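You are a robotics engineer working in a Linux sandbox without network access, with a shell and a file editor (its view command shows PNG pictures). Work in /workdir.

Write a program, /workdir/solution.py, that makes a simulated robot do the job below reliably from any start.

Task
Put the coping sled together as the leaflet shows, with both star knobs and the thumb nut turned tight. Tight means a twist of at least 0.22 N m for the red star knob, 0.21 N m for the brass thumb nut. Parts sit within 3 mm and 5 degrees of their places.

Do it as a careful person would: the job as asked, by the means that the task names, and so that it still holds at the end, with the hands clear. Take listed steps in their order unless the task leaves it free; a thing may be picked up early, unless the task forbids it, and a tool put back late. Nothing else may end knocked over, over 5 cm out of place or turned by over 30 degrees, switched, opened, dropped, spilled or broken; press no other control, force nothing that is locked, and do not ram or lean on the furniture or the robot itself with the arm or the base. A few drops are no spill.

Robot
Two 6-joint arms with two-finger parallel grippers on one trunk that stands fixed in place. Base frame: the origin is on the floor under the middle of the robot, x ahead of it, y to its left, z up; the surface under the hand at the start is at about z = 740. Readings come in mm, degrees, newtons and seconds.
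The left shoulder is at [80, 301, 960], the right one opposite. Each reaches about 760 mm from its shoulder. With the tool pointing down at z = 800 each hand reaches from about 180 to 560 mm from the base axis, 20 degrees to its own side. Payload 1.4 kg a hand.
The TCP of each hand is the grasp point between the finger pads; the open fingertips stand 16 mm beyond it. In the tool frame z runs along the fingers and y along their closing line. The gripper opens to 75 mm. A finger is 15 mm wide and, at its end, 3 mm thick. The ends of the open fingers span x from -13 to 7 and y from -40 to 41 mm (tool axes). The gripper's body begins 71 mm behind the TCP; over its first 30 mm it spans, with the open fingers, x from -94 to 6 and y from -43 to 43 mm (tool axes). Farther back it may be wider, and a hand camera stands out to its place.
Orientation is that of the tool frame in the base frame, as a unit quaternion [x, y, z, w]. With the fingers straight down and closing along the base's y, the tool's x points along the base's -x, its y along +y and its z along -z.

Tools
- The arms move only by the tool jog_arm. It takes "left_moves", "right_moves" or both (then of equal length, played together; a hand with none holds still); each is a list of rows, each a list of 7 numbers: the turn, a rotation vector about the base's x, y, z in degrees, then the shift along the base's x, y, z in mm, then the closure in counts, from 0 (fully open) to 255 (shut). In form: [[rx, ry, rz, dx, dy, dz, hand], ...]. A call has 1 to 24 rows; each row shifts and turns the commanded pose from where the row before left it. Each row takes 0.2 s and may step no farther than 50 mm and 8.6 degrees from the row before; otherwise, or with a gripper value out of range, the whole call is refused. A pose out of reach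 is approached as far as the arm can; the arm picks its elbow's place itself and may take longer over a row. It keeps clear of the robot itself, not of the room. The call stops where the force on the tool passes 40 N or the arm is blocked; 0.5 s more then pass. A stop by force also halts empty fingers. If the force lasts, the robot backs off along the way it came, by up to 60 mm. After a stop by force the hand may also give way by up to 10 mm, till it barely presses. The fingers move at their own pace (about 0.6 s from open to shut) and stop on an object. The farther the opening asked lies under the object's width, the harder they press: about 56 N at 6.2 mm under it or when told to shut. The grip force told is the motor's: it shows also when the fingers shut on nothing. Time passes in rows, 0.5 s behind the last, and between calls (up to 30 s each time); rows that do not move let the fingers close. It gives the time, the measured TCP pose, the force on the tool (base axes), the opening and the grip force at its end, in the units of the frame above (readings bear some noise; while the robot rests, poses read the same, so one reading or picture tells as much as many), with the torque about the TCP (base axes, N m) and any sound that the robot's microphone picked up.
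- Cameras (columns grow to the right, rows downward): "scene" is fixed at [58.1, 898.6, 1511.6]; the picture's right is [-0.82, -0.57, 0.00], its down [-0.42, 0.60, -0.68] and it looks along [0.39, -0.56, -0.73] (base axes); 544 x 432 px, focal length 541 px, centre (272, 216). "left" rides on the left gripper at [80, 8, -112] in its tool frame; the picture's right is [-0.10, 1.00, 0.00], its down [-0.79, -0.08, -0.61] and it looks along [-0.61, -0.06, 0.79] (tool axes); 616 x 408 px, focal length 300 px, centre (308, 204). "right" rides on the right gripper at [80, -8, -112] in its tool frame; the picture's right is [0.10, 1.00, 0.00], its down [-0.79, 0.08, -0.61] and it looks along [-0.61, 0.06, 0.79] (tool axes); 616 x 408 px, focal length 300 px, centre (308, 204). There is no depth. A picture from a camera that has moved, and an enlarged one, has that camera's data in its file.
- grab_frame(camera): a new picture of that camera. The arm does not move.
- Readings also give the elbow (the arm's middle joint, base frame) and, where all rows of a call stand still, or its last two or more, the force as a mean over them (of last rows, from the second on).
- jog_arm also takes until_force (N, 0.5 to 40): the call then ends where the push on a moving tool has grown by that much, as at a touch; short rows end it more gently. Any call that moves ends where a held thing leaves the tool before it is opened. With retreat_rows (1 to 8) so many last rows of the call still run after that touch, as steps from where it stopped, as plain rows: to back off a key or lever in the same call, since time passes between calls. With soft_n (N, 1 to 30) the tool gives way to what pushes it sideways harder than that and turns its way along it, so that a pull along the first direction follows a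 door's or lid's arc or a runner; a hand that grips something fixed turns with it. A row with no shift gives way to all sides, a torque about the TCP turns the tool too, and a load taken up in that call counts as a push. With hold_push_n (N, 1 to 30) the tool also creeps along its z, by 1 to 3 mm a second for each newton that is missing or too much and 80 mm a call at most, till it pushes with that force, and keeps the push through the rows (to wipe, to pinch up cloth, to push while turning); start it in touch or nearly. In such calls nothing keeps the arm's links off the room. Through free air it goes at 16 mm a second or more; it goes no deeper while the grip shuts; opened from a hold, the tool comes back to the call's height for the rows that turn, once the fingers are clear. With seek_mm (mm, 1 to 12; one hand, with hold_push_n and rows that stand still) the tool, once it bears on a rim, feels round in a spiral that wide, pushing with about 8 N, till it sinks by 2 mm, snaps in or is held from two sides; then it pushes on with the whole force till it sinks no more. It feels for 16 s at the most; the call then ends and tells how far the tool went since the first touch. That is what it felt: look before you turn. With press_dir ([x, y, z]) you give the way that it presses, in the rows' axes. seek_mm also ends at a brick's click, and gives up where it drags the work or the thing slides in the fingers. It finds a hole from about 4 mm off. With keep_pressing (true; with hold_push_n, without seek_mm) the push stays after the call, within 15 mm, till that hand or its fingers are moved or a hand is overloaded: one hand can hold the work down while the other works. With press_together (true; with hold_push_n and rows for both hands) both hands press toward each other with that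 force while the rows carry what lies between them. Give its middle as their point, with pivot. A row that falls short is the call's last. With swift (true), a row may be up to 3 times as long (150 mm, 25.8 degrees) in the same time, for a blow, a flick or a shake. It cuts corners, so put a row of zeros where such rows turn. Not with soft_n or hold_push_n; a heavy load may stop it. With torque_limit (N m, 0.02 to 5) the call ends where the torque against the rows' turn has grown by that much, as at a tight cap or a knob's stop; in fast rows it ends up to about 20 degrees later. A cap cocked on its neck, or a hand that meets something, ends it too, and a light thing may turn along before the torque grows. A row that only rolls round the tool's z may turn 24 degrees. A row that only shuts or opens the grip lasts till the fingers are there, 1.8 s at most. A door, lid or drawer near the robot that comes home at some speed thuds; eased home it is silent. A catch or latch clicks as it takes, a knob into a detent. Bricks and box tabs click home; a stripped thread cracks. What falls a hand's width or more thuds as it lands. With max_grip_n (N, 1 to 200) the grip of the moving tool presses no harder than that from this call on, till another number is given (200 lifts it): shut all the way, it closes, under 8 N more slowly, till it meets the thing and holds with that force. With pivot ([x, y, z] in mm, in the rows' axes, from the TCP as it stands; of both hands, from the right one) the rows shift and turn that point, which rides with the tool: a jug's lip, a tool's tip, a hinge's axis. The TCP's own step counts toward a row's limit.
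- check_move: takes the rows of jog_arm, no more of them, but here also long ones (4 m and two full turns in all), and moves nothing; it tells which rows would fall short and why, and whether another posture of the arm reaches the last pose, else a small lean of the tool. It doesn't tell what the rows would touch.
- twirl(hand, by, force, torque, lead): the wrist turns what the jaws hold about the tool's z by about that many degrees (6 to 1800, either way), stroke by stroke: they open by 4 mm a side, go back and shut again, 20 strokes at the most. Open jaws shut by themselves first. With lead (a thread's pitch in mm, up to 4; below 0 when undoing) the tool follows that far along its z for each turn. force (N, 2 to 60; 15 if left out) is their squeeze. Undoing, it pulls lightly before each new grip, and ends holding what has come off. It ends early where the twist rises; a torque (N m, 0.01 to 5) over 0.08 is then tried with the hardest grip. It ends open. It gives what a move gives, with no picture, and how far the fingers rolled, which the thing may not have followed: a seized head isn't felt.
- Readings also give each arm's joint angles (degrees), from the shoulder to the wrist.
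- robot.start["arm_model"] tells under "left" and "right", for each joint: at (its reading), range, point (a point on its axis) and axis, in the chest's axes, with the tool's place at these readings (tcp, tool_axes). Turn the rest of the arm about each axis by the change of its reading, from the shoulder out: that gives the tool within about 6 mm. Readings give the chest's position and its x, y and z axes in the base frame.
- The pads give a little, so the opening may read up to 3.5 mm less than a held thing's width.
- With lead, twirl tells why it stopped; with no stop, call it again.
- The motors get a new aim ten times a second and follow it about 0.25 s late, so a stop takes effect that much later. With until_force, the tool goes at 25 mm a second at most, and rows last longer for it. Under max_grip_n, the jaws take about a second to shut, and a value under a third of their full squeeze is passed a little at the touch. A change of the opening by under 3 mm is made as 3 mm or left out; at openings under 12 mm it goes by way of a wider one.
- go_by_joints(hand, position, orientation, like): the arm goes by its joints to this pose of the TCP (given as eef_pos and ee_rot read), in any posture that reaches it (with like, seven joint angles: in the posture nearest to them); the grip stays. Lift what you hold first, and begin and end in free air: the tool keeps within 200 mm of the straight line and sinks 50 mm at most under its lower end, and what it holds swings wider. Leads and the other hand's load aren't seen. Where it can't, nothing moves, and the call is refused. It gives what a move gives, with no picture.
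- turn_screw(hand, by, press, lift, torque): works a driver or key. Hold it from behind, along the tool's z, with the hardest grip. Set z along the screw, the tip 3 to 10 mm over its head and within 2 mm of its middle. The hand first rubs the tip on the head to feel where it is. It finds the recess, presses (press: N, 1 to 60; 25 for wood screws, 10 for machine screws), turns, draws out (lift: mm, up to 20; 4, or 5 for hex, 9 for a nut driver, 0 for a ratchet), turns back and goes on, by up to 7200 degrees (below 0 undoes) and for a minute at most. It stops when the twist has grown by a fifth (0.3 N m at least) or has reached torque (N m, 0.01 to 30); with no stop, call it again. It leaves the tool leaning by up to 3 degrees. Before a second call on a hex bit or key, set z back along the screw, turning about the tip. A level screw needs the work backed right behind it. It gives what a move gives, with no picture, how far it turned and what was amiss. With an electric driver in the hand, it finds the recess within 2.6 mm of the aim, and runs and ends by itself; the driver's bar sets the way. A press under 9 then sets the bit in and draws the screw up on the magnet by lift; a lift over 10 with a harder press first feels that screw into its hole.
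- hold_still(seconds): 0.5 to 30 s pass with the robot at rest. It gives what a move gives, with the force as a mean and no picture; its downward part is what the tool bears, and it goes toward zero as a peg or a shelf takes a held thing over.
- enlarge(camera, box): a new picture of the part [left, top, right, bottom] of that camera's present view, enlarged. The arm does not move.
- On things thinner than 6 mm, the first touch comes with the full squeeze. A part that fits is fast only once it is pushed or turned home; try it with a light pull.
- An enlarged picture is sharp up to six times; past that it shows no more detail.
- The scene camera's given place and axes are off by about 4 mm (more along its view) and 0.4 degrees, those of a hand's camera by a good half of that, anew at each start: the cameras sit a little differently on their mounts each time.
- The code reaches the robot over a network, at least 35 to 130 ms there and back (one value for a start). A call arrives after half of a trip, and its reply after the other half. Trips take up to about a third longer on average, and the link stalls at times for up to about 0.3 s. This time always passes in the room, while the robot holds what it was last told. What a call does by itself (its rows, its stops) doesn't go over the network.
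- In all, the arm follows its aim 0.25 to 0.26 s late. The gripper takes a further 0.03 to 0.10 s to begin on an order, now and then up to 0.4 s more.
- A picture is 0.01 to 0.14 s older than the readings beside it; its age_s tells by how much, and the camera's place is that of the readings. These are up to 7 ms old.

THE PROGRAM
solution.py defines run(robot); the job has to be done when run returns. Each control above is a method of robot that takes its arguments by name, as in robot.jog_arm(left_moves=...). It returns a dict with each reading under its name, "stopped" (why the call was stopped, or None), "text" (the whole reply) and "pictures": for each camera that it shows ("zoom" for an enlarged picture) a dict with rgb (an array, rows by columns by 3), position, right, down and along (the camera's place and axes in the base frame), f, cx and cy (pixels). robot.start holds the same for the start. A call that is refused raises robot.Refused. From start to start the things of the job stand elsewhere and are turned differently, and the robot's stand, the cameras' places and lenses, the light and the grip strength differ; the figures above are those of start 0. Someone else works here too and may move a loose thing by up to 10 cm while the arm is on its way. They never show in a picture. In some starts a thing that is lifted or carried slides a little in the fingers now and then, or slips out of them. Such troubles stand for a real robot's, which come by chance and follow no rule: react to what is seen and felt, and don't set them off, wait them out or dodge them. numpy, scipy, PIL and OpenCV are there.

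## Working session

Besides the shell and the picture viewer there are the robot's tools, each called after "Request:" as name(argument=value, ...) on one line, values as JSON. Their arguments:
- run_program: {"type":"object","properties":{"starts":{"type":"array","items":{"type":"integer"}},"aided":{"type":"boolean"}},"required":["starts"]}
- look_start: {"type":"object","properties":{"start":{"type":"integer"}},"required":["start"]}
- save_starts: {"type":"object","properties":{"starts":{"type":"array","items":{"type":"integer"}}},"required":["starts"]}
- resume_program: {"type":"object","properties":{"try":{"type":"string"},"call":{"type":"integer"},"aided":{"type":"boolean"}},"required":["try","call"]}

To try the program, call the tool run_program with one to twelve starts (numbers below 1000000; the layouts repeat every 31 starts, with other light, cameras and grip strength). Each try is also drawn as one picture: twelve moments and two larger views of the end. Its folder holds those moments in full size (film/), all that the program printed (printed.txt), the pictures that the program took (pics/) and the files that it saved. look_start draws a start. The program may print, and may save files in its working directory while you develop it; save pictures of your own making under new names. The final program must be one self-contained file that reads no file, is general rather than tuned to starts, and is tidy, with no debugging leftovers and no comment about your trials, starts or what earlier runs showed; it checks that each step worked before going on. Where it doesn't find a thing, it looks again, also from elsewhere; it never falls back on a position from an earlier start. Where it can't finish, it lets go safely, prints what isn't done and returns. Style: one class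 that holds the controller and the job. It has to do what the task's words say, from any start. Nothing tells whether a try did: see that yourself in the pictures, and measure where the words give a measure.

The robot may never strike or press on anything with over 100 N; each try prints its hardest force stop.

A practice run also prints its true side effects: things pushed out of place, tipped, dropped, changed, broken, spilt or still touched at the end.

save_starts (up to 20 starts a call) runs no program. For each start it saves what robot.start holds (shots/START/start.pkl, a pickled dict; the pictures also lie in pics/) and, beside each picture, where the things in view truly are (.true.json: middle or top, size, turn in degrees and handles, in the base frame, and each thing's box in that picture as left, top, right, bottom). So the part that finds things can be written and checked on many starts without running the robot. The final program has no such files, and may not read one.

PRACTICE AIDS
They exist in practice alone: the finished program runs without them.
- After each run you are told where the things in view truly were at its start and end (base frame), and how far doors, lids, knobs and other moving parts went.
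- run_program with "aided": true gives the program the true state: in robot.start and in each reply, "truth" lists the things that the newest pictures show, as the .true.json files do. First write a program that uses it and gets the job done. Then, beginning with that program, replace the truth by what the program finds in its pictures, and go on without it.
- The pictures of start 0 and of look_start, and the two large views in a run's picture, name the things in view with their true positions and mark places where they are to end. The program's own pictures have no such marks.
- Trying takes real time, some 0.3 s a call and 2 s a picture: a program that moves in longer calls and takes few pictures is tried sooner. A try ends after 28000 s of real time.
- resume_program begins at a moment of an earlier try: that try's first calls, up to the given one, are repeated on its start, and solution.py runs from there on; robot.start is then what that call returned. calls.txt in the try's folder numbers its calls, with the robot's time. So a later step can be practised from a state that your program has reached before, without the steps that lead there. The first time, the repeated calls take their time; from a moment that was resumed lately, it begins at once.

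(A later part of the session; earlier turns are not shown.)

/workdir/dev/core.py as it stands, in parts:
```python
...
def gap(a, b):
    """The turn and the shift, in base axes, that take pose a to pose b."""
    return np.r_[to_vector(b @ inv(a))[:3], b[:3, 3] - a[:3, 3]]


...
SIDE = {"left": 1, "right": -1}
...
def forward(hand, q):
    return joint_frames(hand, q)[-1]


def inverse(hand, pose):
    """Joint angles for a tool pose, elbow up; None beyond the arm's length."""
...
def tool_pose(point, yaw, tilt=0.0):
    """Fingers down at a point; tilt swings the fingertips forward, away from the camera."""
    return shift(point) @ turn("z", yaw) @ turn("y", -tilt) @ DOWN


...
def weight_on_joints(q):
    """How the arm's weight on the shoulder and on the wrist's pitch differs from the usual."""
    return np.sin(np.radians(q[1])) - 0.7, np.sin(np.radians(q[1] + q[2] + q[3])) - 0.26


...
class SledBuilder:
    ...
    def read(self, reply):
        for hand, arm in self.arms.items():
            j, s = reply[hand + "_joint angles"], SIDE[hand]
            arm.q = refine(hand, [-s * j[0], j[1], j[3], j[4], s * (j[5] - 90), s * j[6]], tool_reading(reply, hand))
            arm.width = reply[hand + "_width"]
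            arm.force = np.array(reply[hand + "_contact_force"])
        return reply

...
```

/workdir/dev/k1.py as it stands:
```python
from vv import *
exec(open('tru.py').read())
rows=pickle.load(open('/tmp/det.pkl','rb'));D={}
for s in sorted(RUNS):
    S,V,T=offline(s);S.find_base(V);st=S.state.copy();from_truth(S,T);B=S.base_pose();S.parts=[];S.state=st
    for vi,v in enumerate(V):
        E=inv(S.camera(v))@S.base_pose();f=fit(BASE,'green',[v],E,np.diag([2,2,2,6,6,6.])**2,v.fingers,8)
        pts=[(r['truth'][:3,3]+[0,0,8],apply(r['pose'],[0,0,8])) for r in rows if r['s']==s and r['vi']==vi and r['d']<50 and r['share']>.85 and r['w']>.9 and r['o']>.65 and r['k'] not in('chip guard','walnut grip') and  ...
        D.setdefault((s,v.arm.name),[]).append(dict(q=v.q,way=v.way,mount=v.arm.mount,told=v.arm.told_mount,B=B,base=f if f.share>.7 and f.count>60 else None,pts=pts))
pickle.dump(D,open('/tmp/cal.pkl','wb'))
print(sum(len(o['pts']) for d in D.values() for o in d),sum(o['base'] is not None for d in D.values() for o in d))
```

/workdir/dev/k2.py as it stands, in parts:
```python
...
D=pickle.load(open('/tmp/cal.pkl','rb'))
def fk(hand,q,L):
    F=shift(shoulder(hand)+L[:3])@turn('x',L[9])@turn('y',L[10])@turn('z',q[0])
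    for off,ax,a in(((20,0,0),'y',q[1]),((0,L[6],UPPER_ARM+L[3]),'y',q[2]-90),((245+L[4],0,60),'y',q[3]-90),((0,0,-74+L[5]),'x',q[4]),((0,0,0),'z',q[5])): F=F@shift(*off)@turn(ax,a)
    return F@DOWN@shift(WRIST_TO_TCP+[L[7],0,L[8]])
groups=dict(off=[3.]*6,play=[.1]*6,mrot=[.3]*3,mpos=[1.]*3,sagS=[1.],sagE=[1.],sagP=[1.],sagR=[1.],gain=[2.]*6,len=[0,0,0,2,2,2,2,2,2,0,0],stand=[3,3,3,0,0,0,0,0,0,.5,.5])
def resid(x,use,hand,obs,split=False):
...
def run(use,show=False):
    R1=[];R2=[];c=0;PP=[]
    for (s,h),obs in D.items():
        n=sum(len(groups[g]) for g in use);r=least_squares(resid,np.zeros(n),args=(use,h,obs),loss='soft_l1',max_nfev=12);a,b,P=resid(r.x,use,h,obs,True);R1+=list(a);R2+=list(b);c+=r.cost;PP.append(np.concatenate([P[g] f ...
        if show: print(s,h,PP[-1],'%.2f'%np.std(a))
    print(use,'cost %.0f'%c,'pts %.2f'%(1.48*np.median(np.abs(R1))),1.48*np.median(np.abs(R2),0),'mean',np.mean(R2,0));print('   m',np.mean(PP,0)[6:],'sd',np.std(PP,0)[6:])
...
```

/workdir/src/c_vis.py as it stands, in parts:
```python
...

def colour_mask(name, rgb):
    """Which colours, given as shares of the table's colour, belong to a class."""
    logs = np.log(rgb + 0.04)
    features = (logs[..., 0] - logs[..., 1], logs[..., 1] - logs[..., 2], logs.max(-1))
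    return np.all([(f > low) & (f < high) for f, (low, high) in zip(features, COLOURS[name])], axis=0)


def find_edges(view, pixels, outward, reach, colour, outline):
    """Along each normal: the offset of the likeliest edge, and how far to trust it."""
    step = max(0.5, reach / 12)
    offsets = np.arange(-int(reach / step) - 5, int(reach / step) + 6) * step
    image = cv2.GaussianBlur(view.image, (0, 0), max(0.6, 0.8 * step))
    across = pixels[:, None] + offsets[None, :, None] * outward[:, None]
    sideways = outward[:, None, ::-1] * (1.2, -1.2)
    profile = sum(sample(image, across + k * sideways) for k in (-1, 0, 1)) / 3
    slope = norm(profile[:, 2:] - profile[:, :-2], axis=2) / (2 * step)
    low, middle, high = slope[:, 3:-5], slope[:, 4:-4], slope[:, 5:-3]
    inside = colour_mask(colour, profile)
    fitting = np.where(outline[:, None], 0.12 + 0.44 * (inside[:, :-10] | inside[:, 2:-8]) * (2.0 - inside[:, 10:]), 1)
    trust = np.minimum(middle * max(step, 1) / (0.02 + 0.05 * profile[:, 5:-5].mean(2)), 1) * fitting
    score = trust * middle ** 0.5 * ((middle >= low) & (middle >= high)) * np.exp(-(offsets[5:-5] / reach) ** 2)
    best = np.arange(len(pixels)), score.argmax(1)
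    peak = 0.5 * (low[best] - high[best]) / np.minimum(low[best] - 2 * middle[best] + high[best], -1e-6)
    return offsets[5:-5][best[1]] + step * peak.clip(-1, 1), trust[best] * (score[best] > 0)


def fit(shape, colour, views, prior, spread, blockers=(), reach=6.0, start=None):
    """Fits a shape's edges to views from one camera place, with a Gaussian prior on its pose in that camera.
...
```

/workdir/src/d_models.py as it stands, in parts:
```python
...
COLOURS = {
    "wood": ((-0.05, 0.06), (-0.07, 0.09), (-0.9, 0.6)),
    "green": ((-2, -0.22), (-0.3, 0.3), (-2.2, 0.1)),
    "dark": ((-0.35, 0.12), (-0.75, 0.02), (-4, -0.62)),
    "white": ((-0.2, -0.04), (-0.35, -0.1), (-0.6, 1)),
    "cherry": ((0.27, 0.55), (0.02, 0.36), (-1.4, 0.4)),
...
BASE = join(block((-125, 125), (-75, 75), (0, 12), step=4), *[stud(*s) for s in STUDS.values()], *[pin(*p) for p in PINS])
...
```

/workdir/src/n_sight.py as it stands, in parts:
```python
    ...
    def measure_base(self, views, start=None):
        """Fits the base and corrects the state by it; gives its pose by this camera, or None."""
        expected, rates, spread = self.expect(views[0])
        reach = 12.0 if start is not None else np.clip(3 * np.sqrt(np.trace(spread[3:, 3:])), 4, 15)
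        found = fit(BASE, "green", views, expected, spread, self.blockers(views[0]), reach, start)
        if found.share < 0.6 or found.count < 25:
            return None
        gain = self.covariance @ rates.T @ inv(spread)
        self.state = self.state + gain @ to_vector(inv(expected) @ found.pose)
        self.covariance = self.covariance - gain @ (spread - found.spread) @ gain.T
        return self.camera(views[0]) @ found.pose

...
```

View /tmp/m.png

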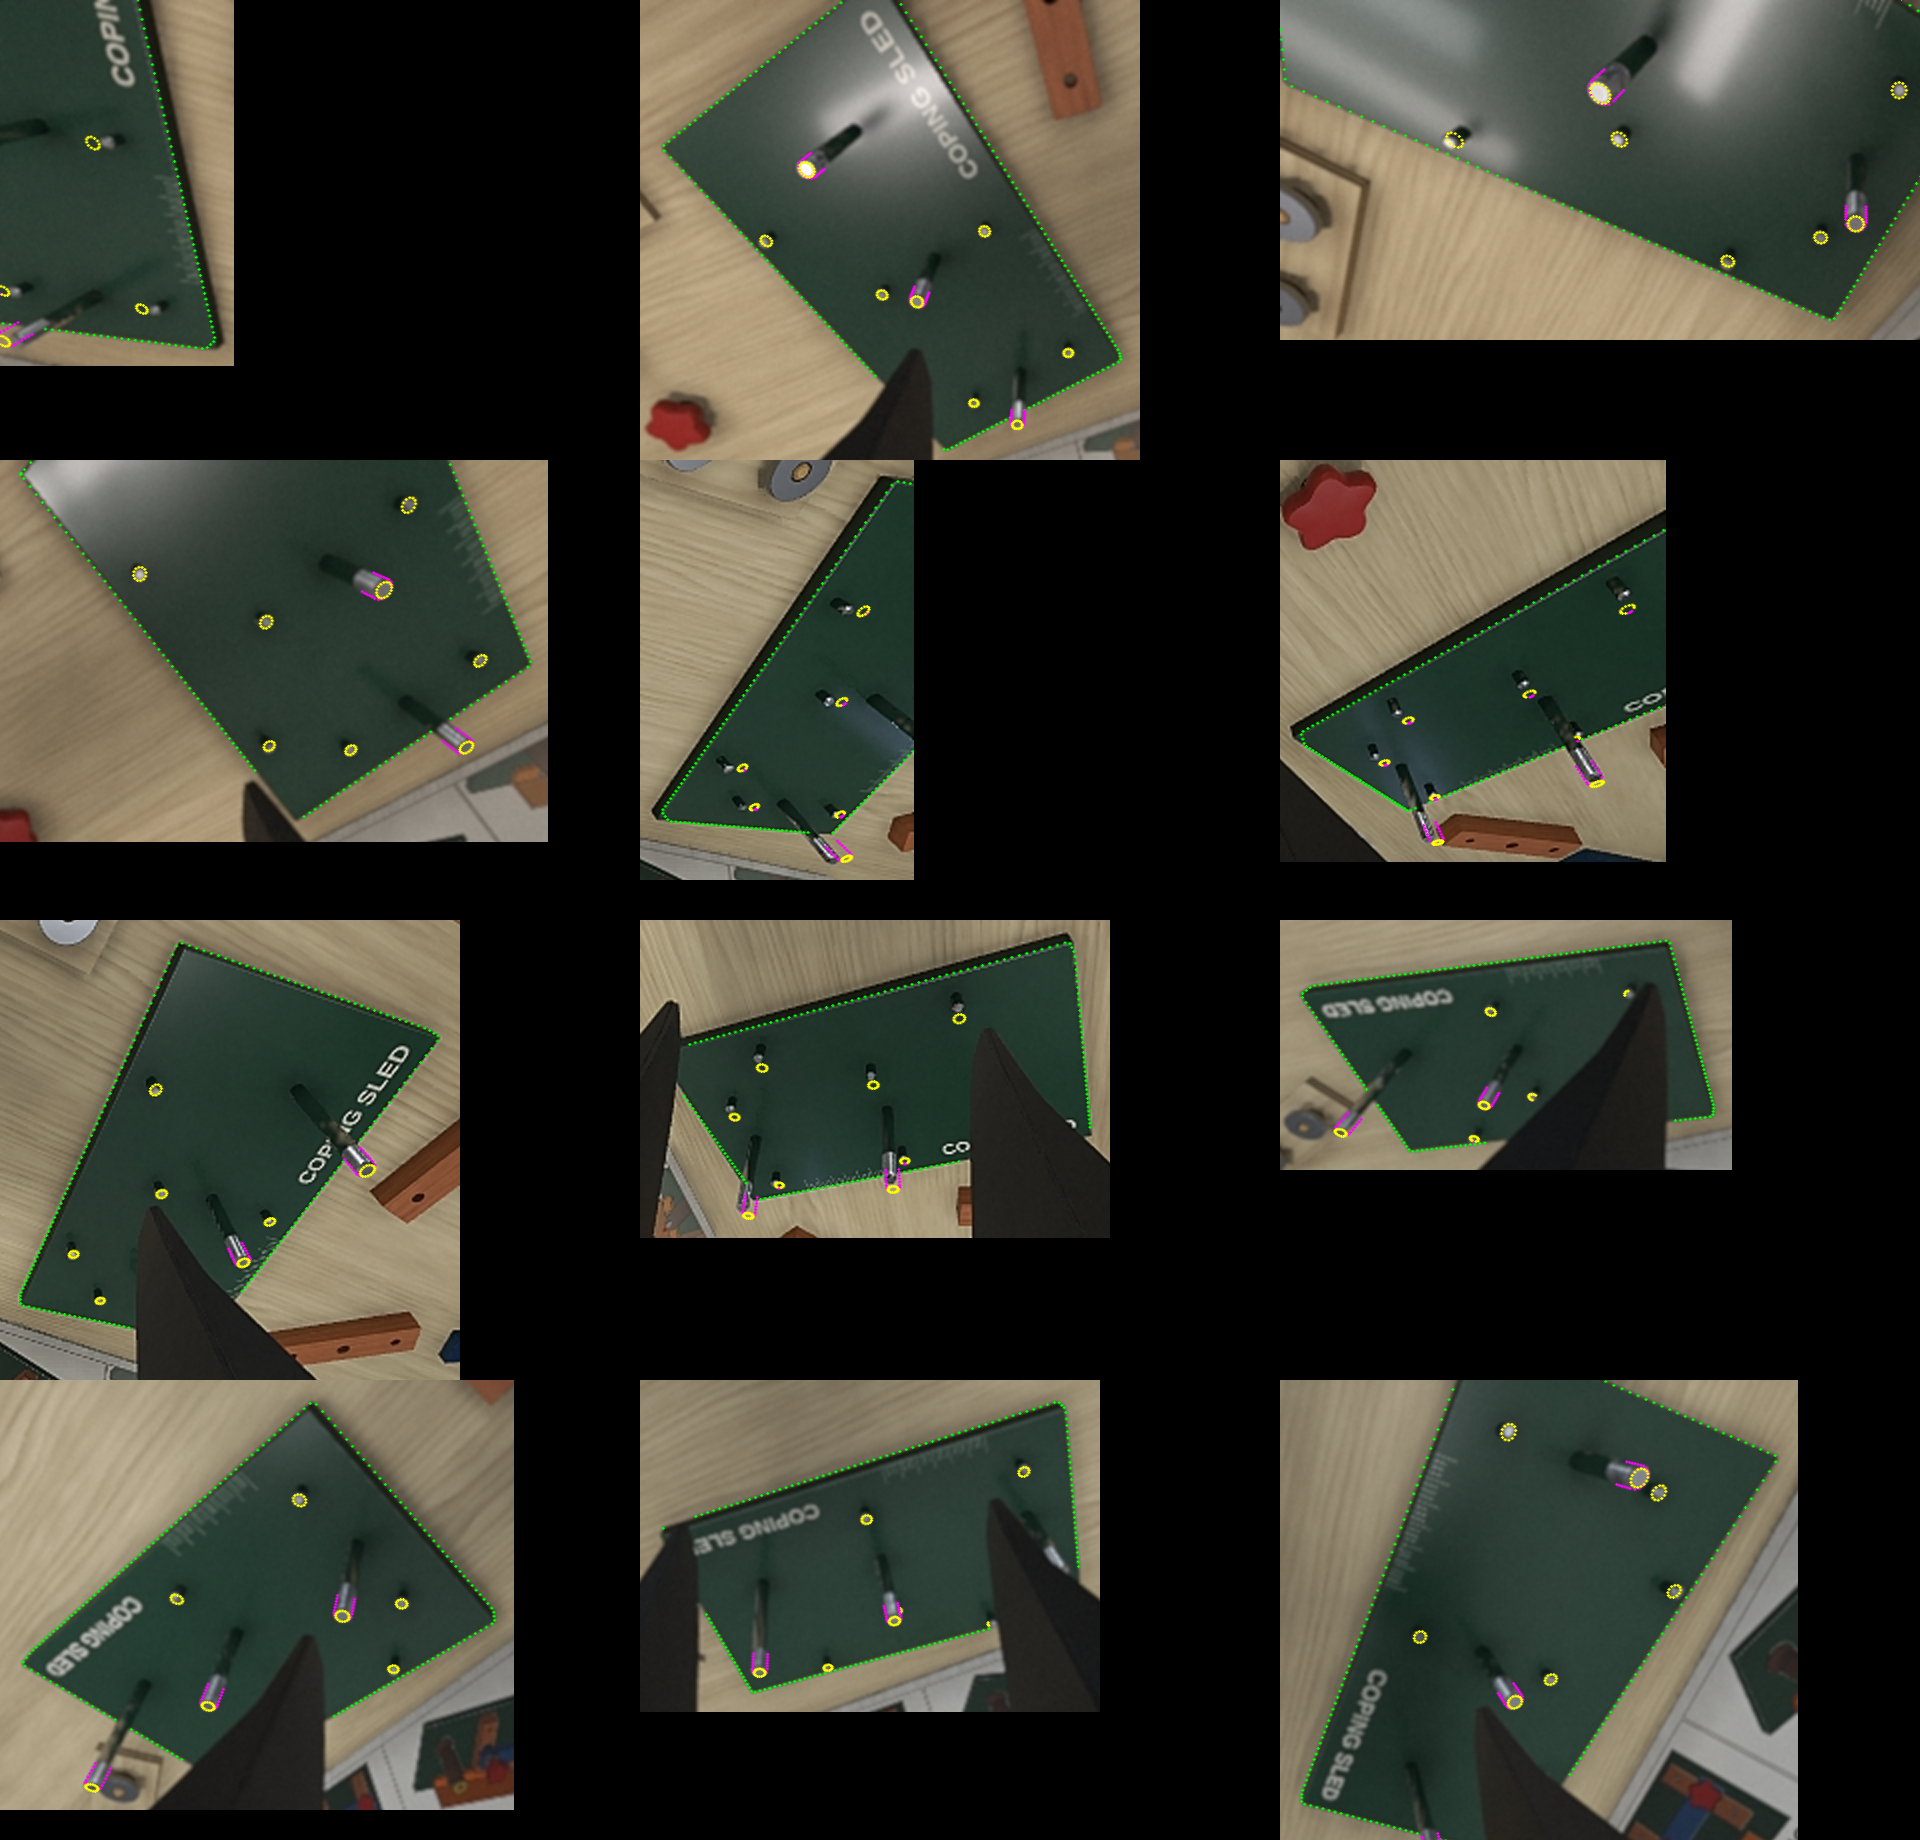

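```bash
cd /workdir; python3 - <<'EOF'
p='src/c_vis.py';s=open(p).read()
a=s.index('def colour_mask');b=s.index('def find_edges')
s=s[:a]+'''def colour_mask(names, rgb):
    """Which colours, given as shares of the table's colour, belong to one of some classes."""
    logs = np.log(rgb + 0.04)
    features = (logs[..., 0] - logs[..., 1], logs[..., 1] - logs[..., 2], logs.max(-1))
    return np.any([np.all([(f > low) & (f < high) for f, (low, high) in zip(features, COLOURS[name])], axis=0)
                   for name in names.split()], axis=0)


'''+s[b:]
open(p,'w').write(s)
p='src/d_models.py';s=open(p).read()
s=s.replace('''    "white":''','''    "shade": ((-2, 0.1), (-0.7, 0.4), (-4, -0.85)),
    "white":''')
open(p,'w').write(s)
p='src/n_sight.py';s=open(p).read()
s=s.replace('fit(BASE, "green"','fit(BASE, "green shade"')
open(p,'w').write(s)
EOF
cd dev; sed -i "s/fit(BASE,'green',/fit(BASE,'green shade',/" k1.py; python3 s1.py; python3 d1.py >/dev/null; python3 k1.py; cat > k3.py <<'EOF'
from k2 import *
run(['off'])
groups['stand']=[10,10,10,0,0,0,0,0,0,1.5,1.5]
run(['off','stand'],True)
for g in ('play','mrot','mpos','sagS','sagP','gain','len'): run(['off',g]);run(['off','stand',g])
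EOF
python3 k3.py | sed 's/ -\?0\.  *-\?0\.  *-\?0\.  *-\?0\.  *-\?0\.  *-\?0\. / /'
```

```text
0 True 2.5s [ 18.54 -19.52] -2.0 0.28 0.08 l0.0 l0.4 r0.2 r2.2 l0.9 r0.8 r0.5 l0.1 [-2.33  0.02 -1.1  -2.9  -1.16  1.37] [-2.61 -0.11  0.02  2.3  -1.92  0.62]
1 True 2.5s [ 3.56 -4.36] -1.0 0.24 0.07 l0.0 l0.4 r0.2 r0.2 r2.9 l0.2 r1.5 l2.3 [ 0.08  0.3  -1.12  0.22 -1.57 -0.64] [-3.28  1.75 -2.12  4.42  3.32  0.44]
2 True 2.5s [ 3.94 14.15] 1.4 0.27 0.05 r0.0 l0.0 r1.6 r2.5 l1.0 l1.7 r1.7 l0.5 [ 2.06  0.93 -1.26  3.09 -0.68 -0.27] [ 1.92  0.63 -1.36 -1.29 -1.27  1.88]
3 True 2.4s [ 4.48 10.85] 1.4 0.18 0.05 l0.0 r0.0 r2.3 r1.7 r1.3 l1.9 l1.7 l1.6 [ 1.4   0.25 -0.16  1.73  1.36  0.65] [ 1.63  0.68 -1.58 -0.97 -1.68 -1.3 ]
5 True 2.4s [-1.41 21.64] 3.0 0.29 0.05 r0.0 r0.4 l0.0 r2.1 r1.2 l0.5 l0.7 l0.4 [ 2.1   0.06 -0.08  2.62  2.69 -5.86] [ 2.5   1.32 -2.58 -2.21 -0.12 -0.9 ]
6 True 2.6s [-1.69  8.9 ] 0.2 0.24 0.05 l1.5 r0.1 r2.2 l2.7 r3.0 l1.3 l1.2 r0.9 [-0.19  0.34 -0.79  2.42  2.49 -5.22] [ 1.78  0.81 -1.74  1.64 -2.52  0.86]
8 True 2.5s [-5.57  2.96] 0.2 0.18 0.05 r0.0 r1.4 l0.0 l1.2 r0.6 l2.6 r2.1 l1.9 [ 0.05  0.6  -0.67  3.31  2.36  1.76] [-0.25  1.42 -2.2   4.07  0.09 -1.84]
9 True 2.5s [19.85 -0.22] -0.4 0.22 0.05 l0.8 r0.0 l1.8 r1.1 r1.4 r2.3 l0.5 l2.5 [ 0.39  0.32 -1.12 -2.85 -1.09 -1.21] [-0.43  1.34 -2.96 -0.51 -0.75  0.77]
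10 True 2.4s [12.33 -0.78] -0.6 0.25 0.07 r0.0 l0.0 l1.0 r0.8 r1.4 l1.8 l1.2 r2.4 [-0.51  1.49 -3.    0.05  1.55 -4.62] [ 0.32  0.58 -1.65 -1.04 -1.5  -0.48]
11 True 2.5s [12.81 -4.82] -0.8 0.35 0.08 l0.8 l1.2 r0.1 r1.3 r2.1 l2.2 r1.5 l1.8 [-1.13 -0.12 -0.5  -2.45  0.7  -2.11] [-0.96  0.56 -1.48  0.75 -0.67  2.38]
13 True 2.5s [4.14 5.15] 0.9 0.23 0.06 l0.0 r0.0 l1.0 r1.5 l1.1 r1.8 r0.9 l1.7 [ 0.55  0.81 -1.39  1.53  0.67 -0.37] [ 0.31  1.57 -3.03  1.66 -0.47  1.77]
15 True 2.6s [-1.33 -3.59] -0.7 0.21 0.06 l0.5 l1.1 l0.3 r0.1 r0.5 r2.8 l2.3 r0.9 [-0.48 -0.14 -0.32  0.97  0.34  1.5 ] [-1.8   0.77 -1.48  4.36  0.16  0.28]
426 104
['off'] cost 2765 pts 1.70 [0.77 0.43 0.33 2.86 2.73 2.26] mean [-0.33  0.08 -0.1  -0.07  0.91 -1.92]
   m [] sd []
0 left [  0.18   0.22  -1.9   -1.93  -1.55   1.15 -16.65   3.64  -1.68       0.46   0.19] 1.12
0 right [ 0.3   0.59  2.46 -0.74 -1.51  0.21  5.74  1.15 12.52   -0.31 -0.31] 0.47
1 left [ 0.42  0.67  0.35 -0.85 -1.76 -0.35 -3.7   2.2   1.74    0.15 -0.94] 0.44
1 right [-1.25  1.41  0.68  2.27  3.95 -0.89  8.94 -5.82  3.51   -0.4  -0.88] 0.59
2 left [ 0.2   0.66  1.88  0.33 -1.33 -0.09  5.94  2.89  5.19     0.41 -0.93] 0.54
2 right [ -0.19   1.02  -2.54   0.01  -0.71   2.1  -12.64   5.15  -8.01     -0.15  -0.77] 0.54
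3 left [ 0.07  0.87  1.04  0.62  0.55  0.43  3.16 -0.39  4.22     0.57 -1.24] 0.75
3 right [ -0.09   1.04  -1.16  -0.82  -0.97  -1.23 -11.55   1.16  -3.8      -0.2   -1.35] 0.65
5 left [-0.91  0.98  0.91  1.68  2.69 -5.66  8.51 -5.08  1.61   -0.18 -1.08] 0.51
5 right [ -0.16   1.51  -2.51  -1.25  -0.03  -1.19 -16.42  -1.51  -7.24       0.29  -1.1 ] 0.55
6 left [-0.47  0.64  0.25  1.91  2.34 -5.12  4.91 -8.14 -2.44    0.02 -1.09] 0.56
6 right [ 0.35  1.83  0.18 -0.06 -2.15  1.91 -1.58  3.81  2.91     0.22 -1.46] 0.40
8 left [-0.38  0.5   1.74  1.73  1.62  1.97 10.95 -0.76  2.81    0.38 -1.27] 0.73
8 right [ 0.1   1.42  0.39  2.33  0.51 -2.25  9.8  -3.54  1.84     0.05 -1.16] 0.50
9 left [-0.27 -0.42 -1.14 -1.66 -1.16 -0.56 -8.92  3.41 -1.65     0.09  0.33] 1.24
9 right [  0.04   1.13  -1.74  -0.77  -0.32   0.41 -11.95  -0.2   -5.62      0.14  -0.96] 0.43
10 left [  0.46   0.82  -1.32  -0.87   0.9   -5.12 -13.16  -6.4    0.15      0.39  -0.59] 0.62
10 right [  0.33   0.84  -0.01  -2.02  -1.48  -0.18 -10.19   1.49  -0.18       0.46  -1.08] 0.51
11 left [  0.28   0.82  -1.81  -1.34   0.14  -2.59 -16.    -4.26  -4.94       0.48  -0.82] 0.60
11 right [-0.29  1.79 -1.16  0.73  0.1   2.55 -3.83  0.89 -3.56    -0.14 -1.83] 0.53
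13 left [ 0.15  0.84  0.29  0.4   0.07 -0.72  0.66 -1.55  1.48     0.14 -0.92] 0.49
13 right [-0.44  0.81  0.09 -0.28  0.05  1.74 -2.81  3.07  3.01    -0.13 -0.66] 0.57
15 left [ 0.13  1.17  0.36  0.2   0.17  1.36  0.28 -0.44  2.32     0.21 -1.24] 0.44
15 right [-1.17  0.64  0.99  1.94  0.9  -0.06  4.96 -0.77  2.55    -0.11 -0.68] 1.03
['off', 'stand'] cost 654 pts 0.55 [0.33 0.21 0.31 1.87 1.78 2.74] mean [-0.02  0.05 -0.08 -0.57  1.21 -2.02]
   m [-2.73 -0.42  0.28     0.12 -0.91] sd [9.02 3.5  4.43 0.   0.   0.   0.   0.   0.   0.27 0.47]
['off', 'play'] cost 2259 pts 1.20 [0.64 0.51 0.35 2.36 2.19 2.1 ] mean [-0.25  0.08 -0.1  -0.2   0.87 -1.7 ]
   m [ 0.    0.04  0.09 -0.01  0.05  0.03] sd [0.15 0.09 0.07 0.06 0.19 0.08]
['off', 'stand', 'play'] cost 580 pts 0.48 [0.27 0.21 0.32 1.65 1.66 2.51] mean [-0.02  0.05 -0.08 -0.55  1.22 -1.96]
   m [-1.89 -0.54 -0.52     0.15 -0.92  0.01  0.02  0.02  0.02  0.05  0.01] sd [8.71 3.13 3.07 0.   0.   0.   0.   0.   0.   0.23 0.49 0.02 0.03 0.02 0.02 0.04 0.03]
['off', 'mrot'] cost 2679 pts 1.55 [0.81 0.39 0.33 2.64 2.61 2.21] mean [-0.3   0.07 -0.1   0.    0.89 -2.  ]
   m [0.11 0.02 0.03] sd [0.21 0.28 0.48]
['off', 'stand', 'mrot'] cost 588 pts 0.52 [0.29 0.21 0.31 1.72 1.77 2.34] mean [-0.02  0.03 -0.08 -0.59  1.14 -1.89]
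   m [-2.82 -0.5   0.59     0.15 -0.97  0.11  0.01 -0.05] sd [9.07 3.19 3.98 0.   0.   0.   0.   0.   0.   0.24 0.46 0.15 0.11 0.16]
['off', 'mpos'] cost 2586 pts 1.41 [0.56 0.38 0.26 2.59 2.16 1.92] mean [-0.23  0.08 -0.09 -0.17  0.78 -1.73]
   m [ 0.02 -1.24 -1.6 ] sd [0.7  1.4  3.33]
['off', 'stand', 'mpos'] cost 652 pts 0.55 [0.27 0.23 0.32 1.72 1.64 2.34] mean [-0.02  0.05 -0.07 -0.61  1.17 -1.94]
   m [-2.33 -0.36  0.45     0.13 -0.87  0.02 -0.48 -0.43] sd [9.03 3.14 3.84 0.   0.   0.   0.   0.   0.   0.25 0.48 0.43 0.59 0.33]
['off', 'sagS'] cost 2502 pts 1.51 [0.53 0.53 0.3  3.06 2.65 2.51] mean [-0.17  0.09 -0.07 -0.1   0.79 -1.99]
   m [0.73] sd [1.03]
['off', 'stand', 'sagS'] cost 584 pts 0.52 [0.31 0.22 0.31 1.7  1.79 2.75] mean [ 0.06  0.03 -0.07 -0.58  1.21 -1.98]
   m [-2.91 -0.49     0.    0.12 -0.95  0.09] sd [9.39 3.38 4.67 0.   0.   0.   0.   0.   0.   0.27 0.42 0.22]
['off', 'sagP'] cost 2724 pts 1.65 [0.69 0.47 0.31 2.48 2.71 2.39] mean [-0.34  0.07 -0.09 -0.1   0.93 -1.95]
   m [-0.02] sd [0.99]
['off', 'stand', 'sagP'] cost 651 pts 0.54 [0.31 0.22 0.31 1.88 1.75 2.74] mean [-0.01  0.06 -0.08 -0.57  1.25 -2.05]
   m [-2.6  -0.44 -0.3      0.13 -0.9   0.1 ] sd [9.2  3.44 3.56 0.   0.   0.   0.   0.   0.   0.29 0.48 0.29]
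['off', 'gain'] cost 1468 pts 0.90 [0.49 0.46 0.42 2.06 1.84 2.64] mean [-0.04  0.05 -0.04 -0.47  1.2  -2.23]
   m [-0.18  0.51 -0.25  0.3  -1.13 -0.15] sd [0.91 1.47 0.9  0.4  1.73 0.35]
['off', 'stand', 'gain'] cost 499 pts 0.45 [0.27 0.26 0.3  1.39 1.83 2.66] mean [ 0.07  0.03 -0.06 -0.62  1.25 -2.1 ]
   m [-2.24 -0.76  0.26     0.13 -0.98  0.03 -0.19 -0.31 -0.05 -1.04 -0.11] sd [9.49 3.16 2.28 0.   0.   0.   0.   0.   0.   0.29 0.38 0.14 0.49 0.27 0.34 0.91 0.18]
['off', 'len'] cost 2396 pts 1.29 [0.45 0.36 0.25 2.6  2.08 2.24] mean [-0.19  0.07 -0.06 -0.08  0.76 -1.97]
   m [ 0.    0.    0.   -0.14 -2.3   0.14 -0.21  1.31 -0.37  0.    0.  ] sd [0.   0.   0.   1.83 4.1  0.74 3.72 2.6  1.48 0.   0.  ]
['off', 'stand', 'len'] cost 530 pts 0.48 [0.25 0.24 0.29 1.55 1.68 2.62] mean [ 0.05  0.02 -0.07 -0.63  1.16 -1.97]
   m [-2.33 -0.68  0.88     0.15 -0.98  0.    0.    0.   -0.51  0.44 -0.12  0.14  0.76 -0.13  0.    0.  ] sd [10.    3.04  3.05  0.    0.    0.    0.    0.    0.    0.24  0.38  0.    0.    0.    0.83  0.76  0.41  1.16  0.97  0.31  0.    0.  ]
```

```bash
cd /workdir/dev; cat > k5.py <<'EOF'
from k2 import *
groups['stand']=[10,6,6,0,0,0,0,0,0,.4,1.];groups['off']=[.7,1.5,2,2.5,2.5,3];groups['mrot']=[.2]*3;use=['off','stand','mrot','play'];PP=[]
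for (s,h),obs in D.items():
    for o in obs:
        if o['base']: o['base'].spread=o['base'].spread+np.diag([0,0,0,.5,.5,.5])**2
    r=least_squares(resid,np.zeros(26),args=(use,h,obs),loss='soft_l1',max_nfev=25);PP.append((s,h,resid(r.x,use,h,obs,True)[2]))
pickle.dump(PP,open('/tmp/pp.pkl','wb'))
def err(P,h,q):
    w=weight_on_joints(q);a=q+P['off']+np.array([0,.2*w[0],0,1.3*w[1],0,0]);return gap(forward(h,q),fk(h,a,P['stand']))
for x,y,z,yaw,t in [(340,300,980,0,0),(300,300,800,0,0),(400,300,800,0,0),(500,300,800,0,0),(400,150,800,0,0),(400,150,900,0,0),(400,0,800,0,0),(400,0,800,-45,0),(400,150,800,0,15),(400,150,800,-80,15),(400,150,800,60,15),(600,150,780,-10,45),(350,550,780,0,15)]:
    E=np.array([err(P,h,inverse(h,tool_pose([x,y*SIDE[h],z],yaw*SIDE[h],t)))*[SIDE[h],1,SIDE[h],1,SIDE[h],1] for s,h,P in PP]);print(x,y,z,yaw,t,E.mean(0),E.std(0))
X=np.array([np.r_[P['off'],P['stand'][[0,1,2,9,10]],P['play'],P['mrot']] for s,h,P in PP]);print(X.mean(0));print(X.std(0))
print(np.corrcoef(X[:,:11].T))
EOF
python3 k5.py
```

```text
340 300 980 0 0 [ 0.33 -0.59 -0.65 -0.57  0.63  1.05] [1.42 2.39 2.32 1.   1.04 0.88]
300 300 800 0 0 [ 0.33 -0.57 -0.65  0.68  0.81  0.63] [1.42 2.39 2.32 2.74 1.06 1.32]
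400 300 800 0 0 [ 0.33 -0.51 -0.65  0.44  0.73  0.84] [1.42 2.39 2.32 2.2  0.88 1.17]
500 300 800 0 0 [ 0.33 -0.46 -0.65  0.12  0.64  0.89] [1.42 2.39 2.32 1.21 1.12 1.23]
400 150 800 0 0 [ 0.49 -0.63 -0.65  0.58  0.92  0.16] [1.64 2.26 2.32 1.44 4.47 0.88]
400 150 900 0 0 [ 0.49 -0.65 -0.65 -0.01  0.38  0.34] [1.64 2.26 2.32 1.02 4.05 0.74]
400 0 800 0 0 [ 0.6  -0.74 -0.65  0.57  1.13 -1.37] [1.92 2.04 2.32 1.73 6.88 1.  ]
400 0 800 -45 0 [ 0.62 -0.78 -0.65  0.93  1.   -1.32] [1.99 1.98 2.32 2.72 7.38 1.38]
400 150 800 0 15 [ 0.77 -0.4  -0.56 -0.49  1.42  0.63] [1.89 2.23 2.07 1.74 5.14 2.11]
400 150 800 -80 15 [ 0.6  -0.66 -0.59  0.4   0.81  0.64] [1.7  2.4  2.14 2.54 5.35 1.9 ]
400 150 800 60 15 [ 0.59 -0.51 -0.62  0.16  0.77  0.59] [1.78 2.19 2.22 2.04 5.24 1.66]
600 150 780 -10 45 [ 1.07  0.25 -0.28 -2.88  1.86 -0.41] [2.2  2.35 1.36 1.09 3.34 6.87]
350 550 780 0 15 [-0.07 -0.26 -0.59 -0.44 -0.67 -0.18] [2.08 2.08 2.1  2.18 8.04 2.32]
[-0.02  0.82 -0.13  0.16 -0.01 -0.59 -1.84 -0.59 -1.23  0.13 -1.   -0.    0.02  0.04  0.02  0.04  0.    0.06  0.02 -0.  ]
[0.37 0.35 0.91 1.67 1.5  2.15 9.92 3.24 2.42 0.16 0.3  0.02 0.03 0.02 0.03 0.03 0.03 0.13 0.08 0.03]
[[ 1.   -0.2  -0.33 -0.56 -0.94  0.42 -0.5   0.75 -0.15  0.4   0.16]
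 [-0.2   1.   -0.25  0.16  0.16  0.34  0.04 -0.05 -0.14 -0.3  -0.6 ]
 [-0.33 -0.25  1.    0.69  0.32 -0.14  0.84 -0.22  0.82 -0.22 -0.1 ]
 [-0.56  0.16  0.69  1.    0.56 -0.1   0.97 -0.4   0.55 -0.4  -0.04]
 [-0.94  0.16  0.32  0.56  1.   -0.5   0.5  -0.88  0.17 -0.36 -0.12]
 [ 0.42  0.34 -0.14 -0.1  -0.5   1.   -0.09  0.75 -0.    0.3  -0.23]
 [-0.5   0.04  0.84  0.97  0.5  -0.09  1.   -0.34  0.71 -0.38 -0.04]
 [ 0.75 -0.05 -0.22 -0.4  -0.88  0.75 -0.34  1.   -0.06  0.38  0.01]
 [-0.15 -0.14  0.82  0.55  0.17 -0.    0.71 -0.06  1.   -0.3   0.1 ]
 [ 0.4  -0.3  -0.22 -0.4  -0.36  0.3  -0.38  0.38 -0.3   1.    0.13]
 [ 0.16 -0.6  -0.1  -0.04 -0.12 -0.23 -0.04  0.01  0.1   0.13  1.  ]]
```

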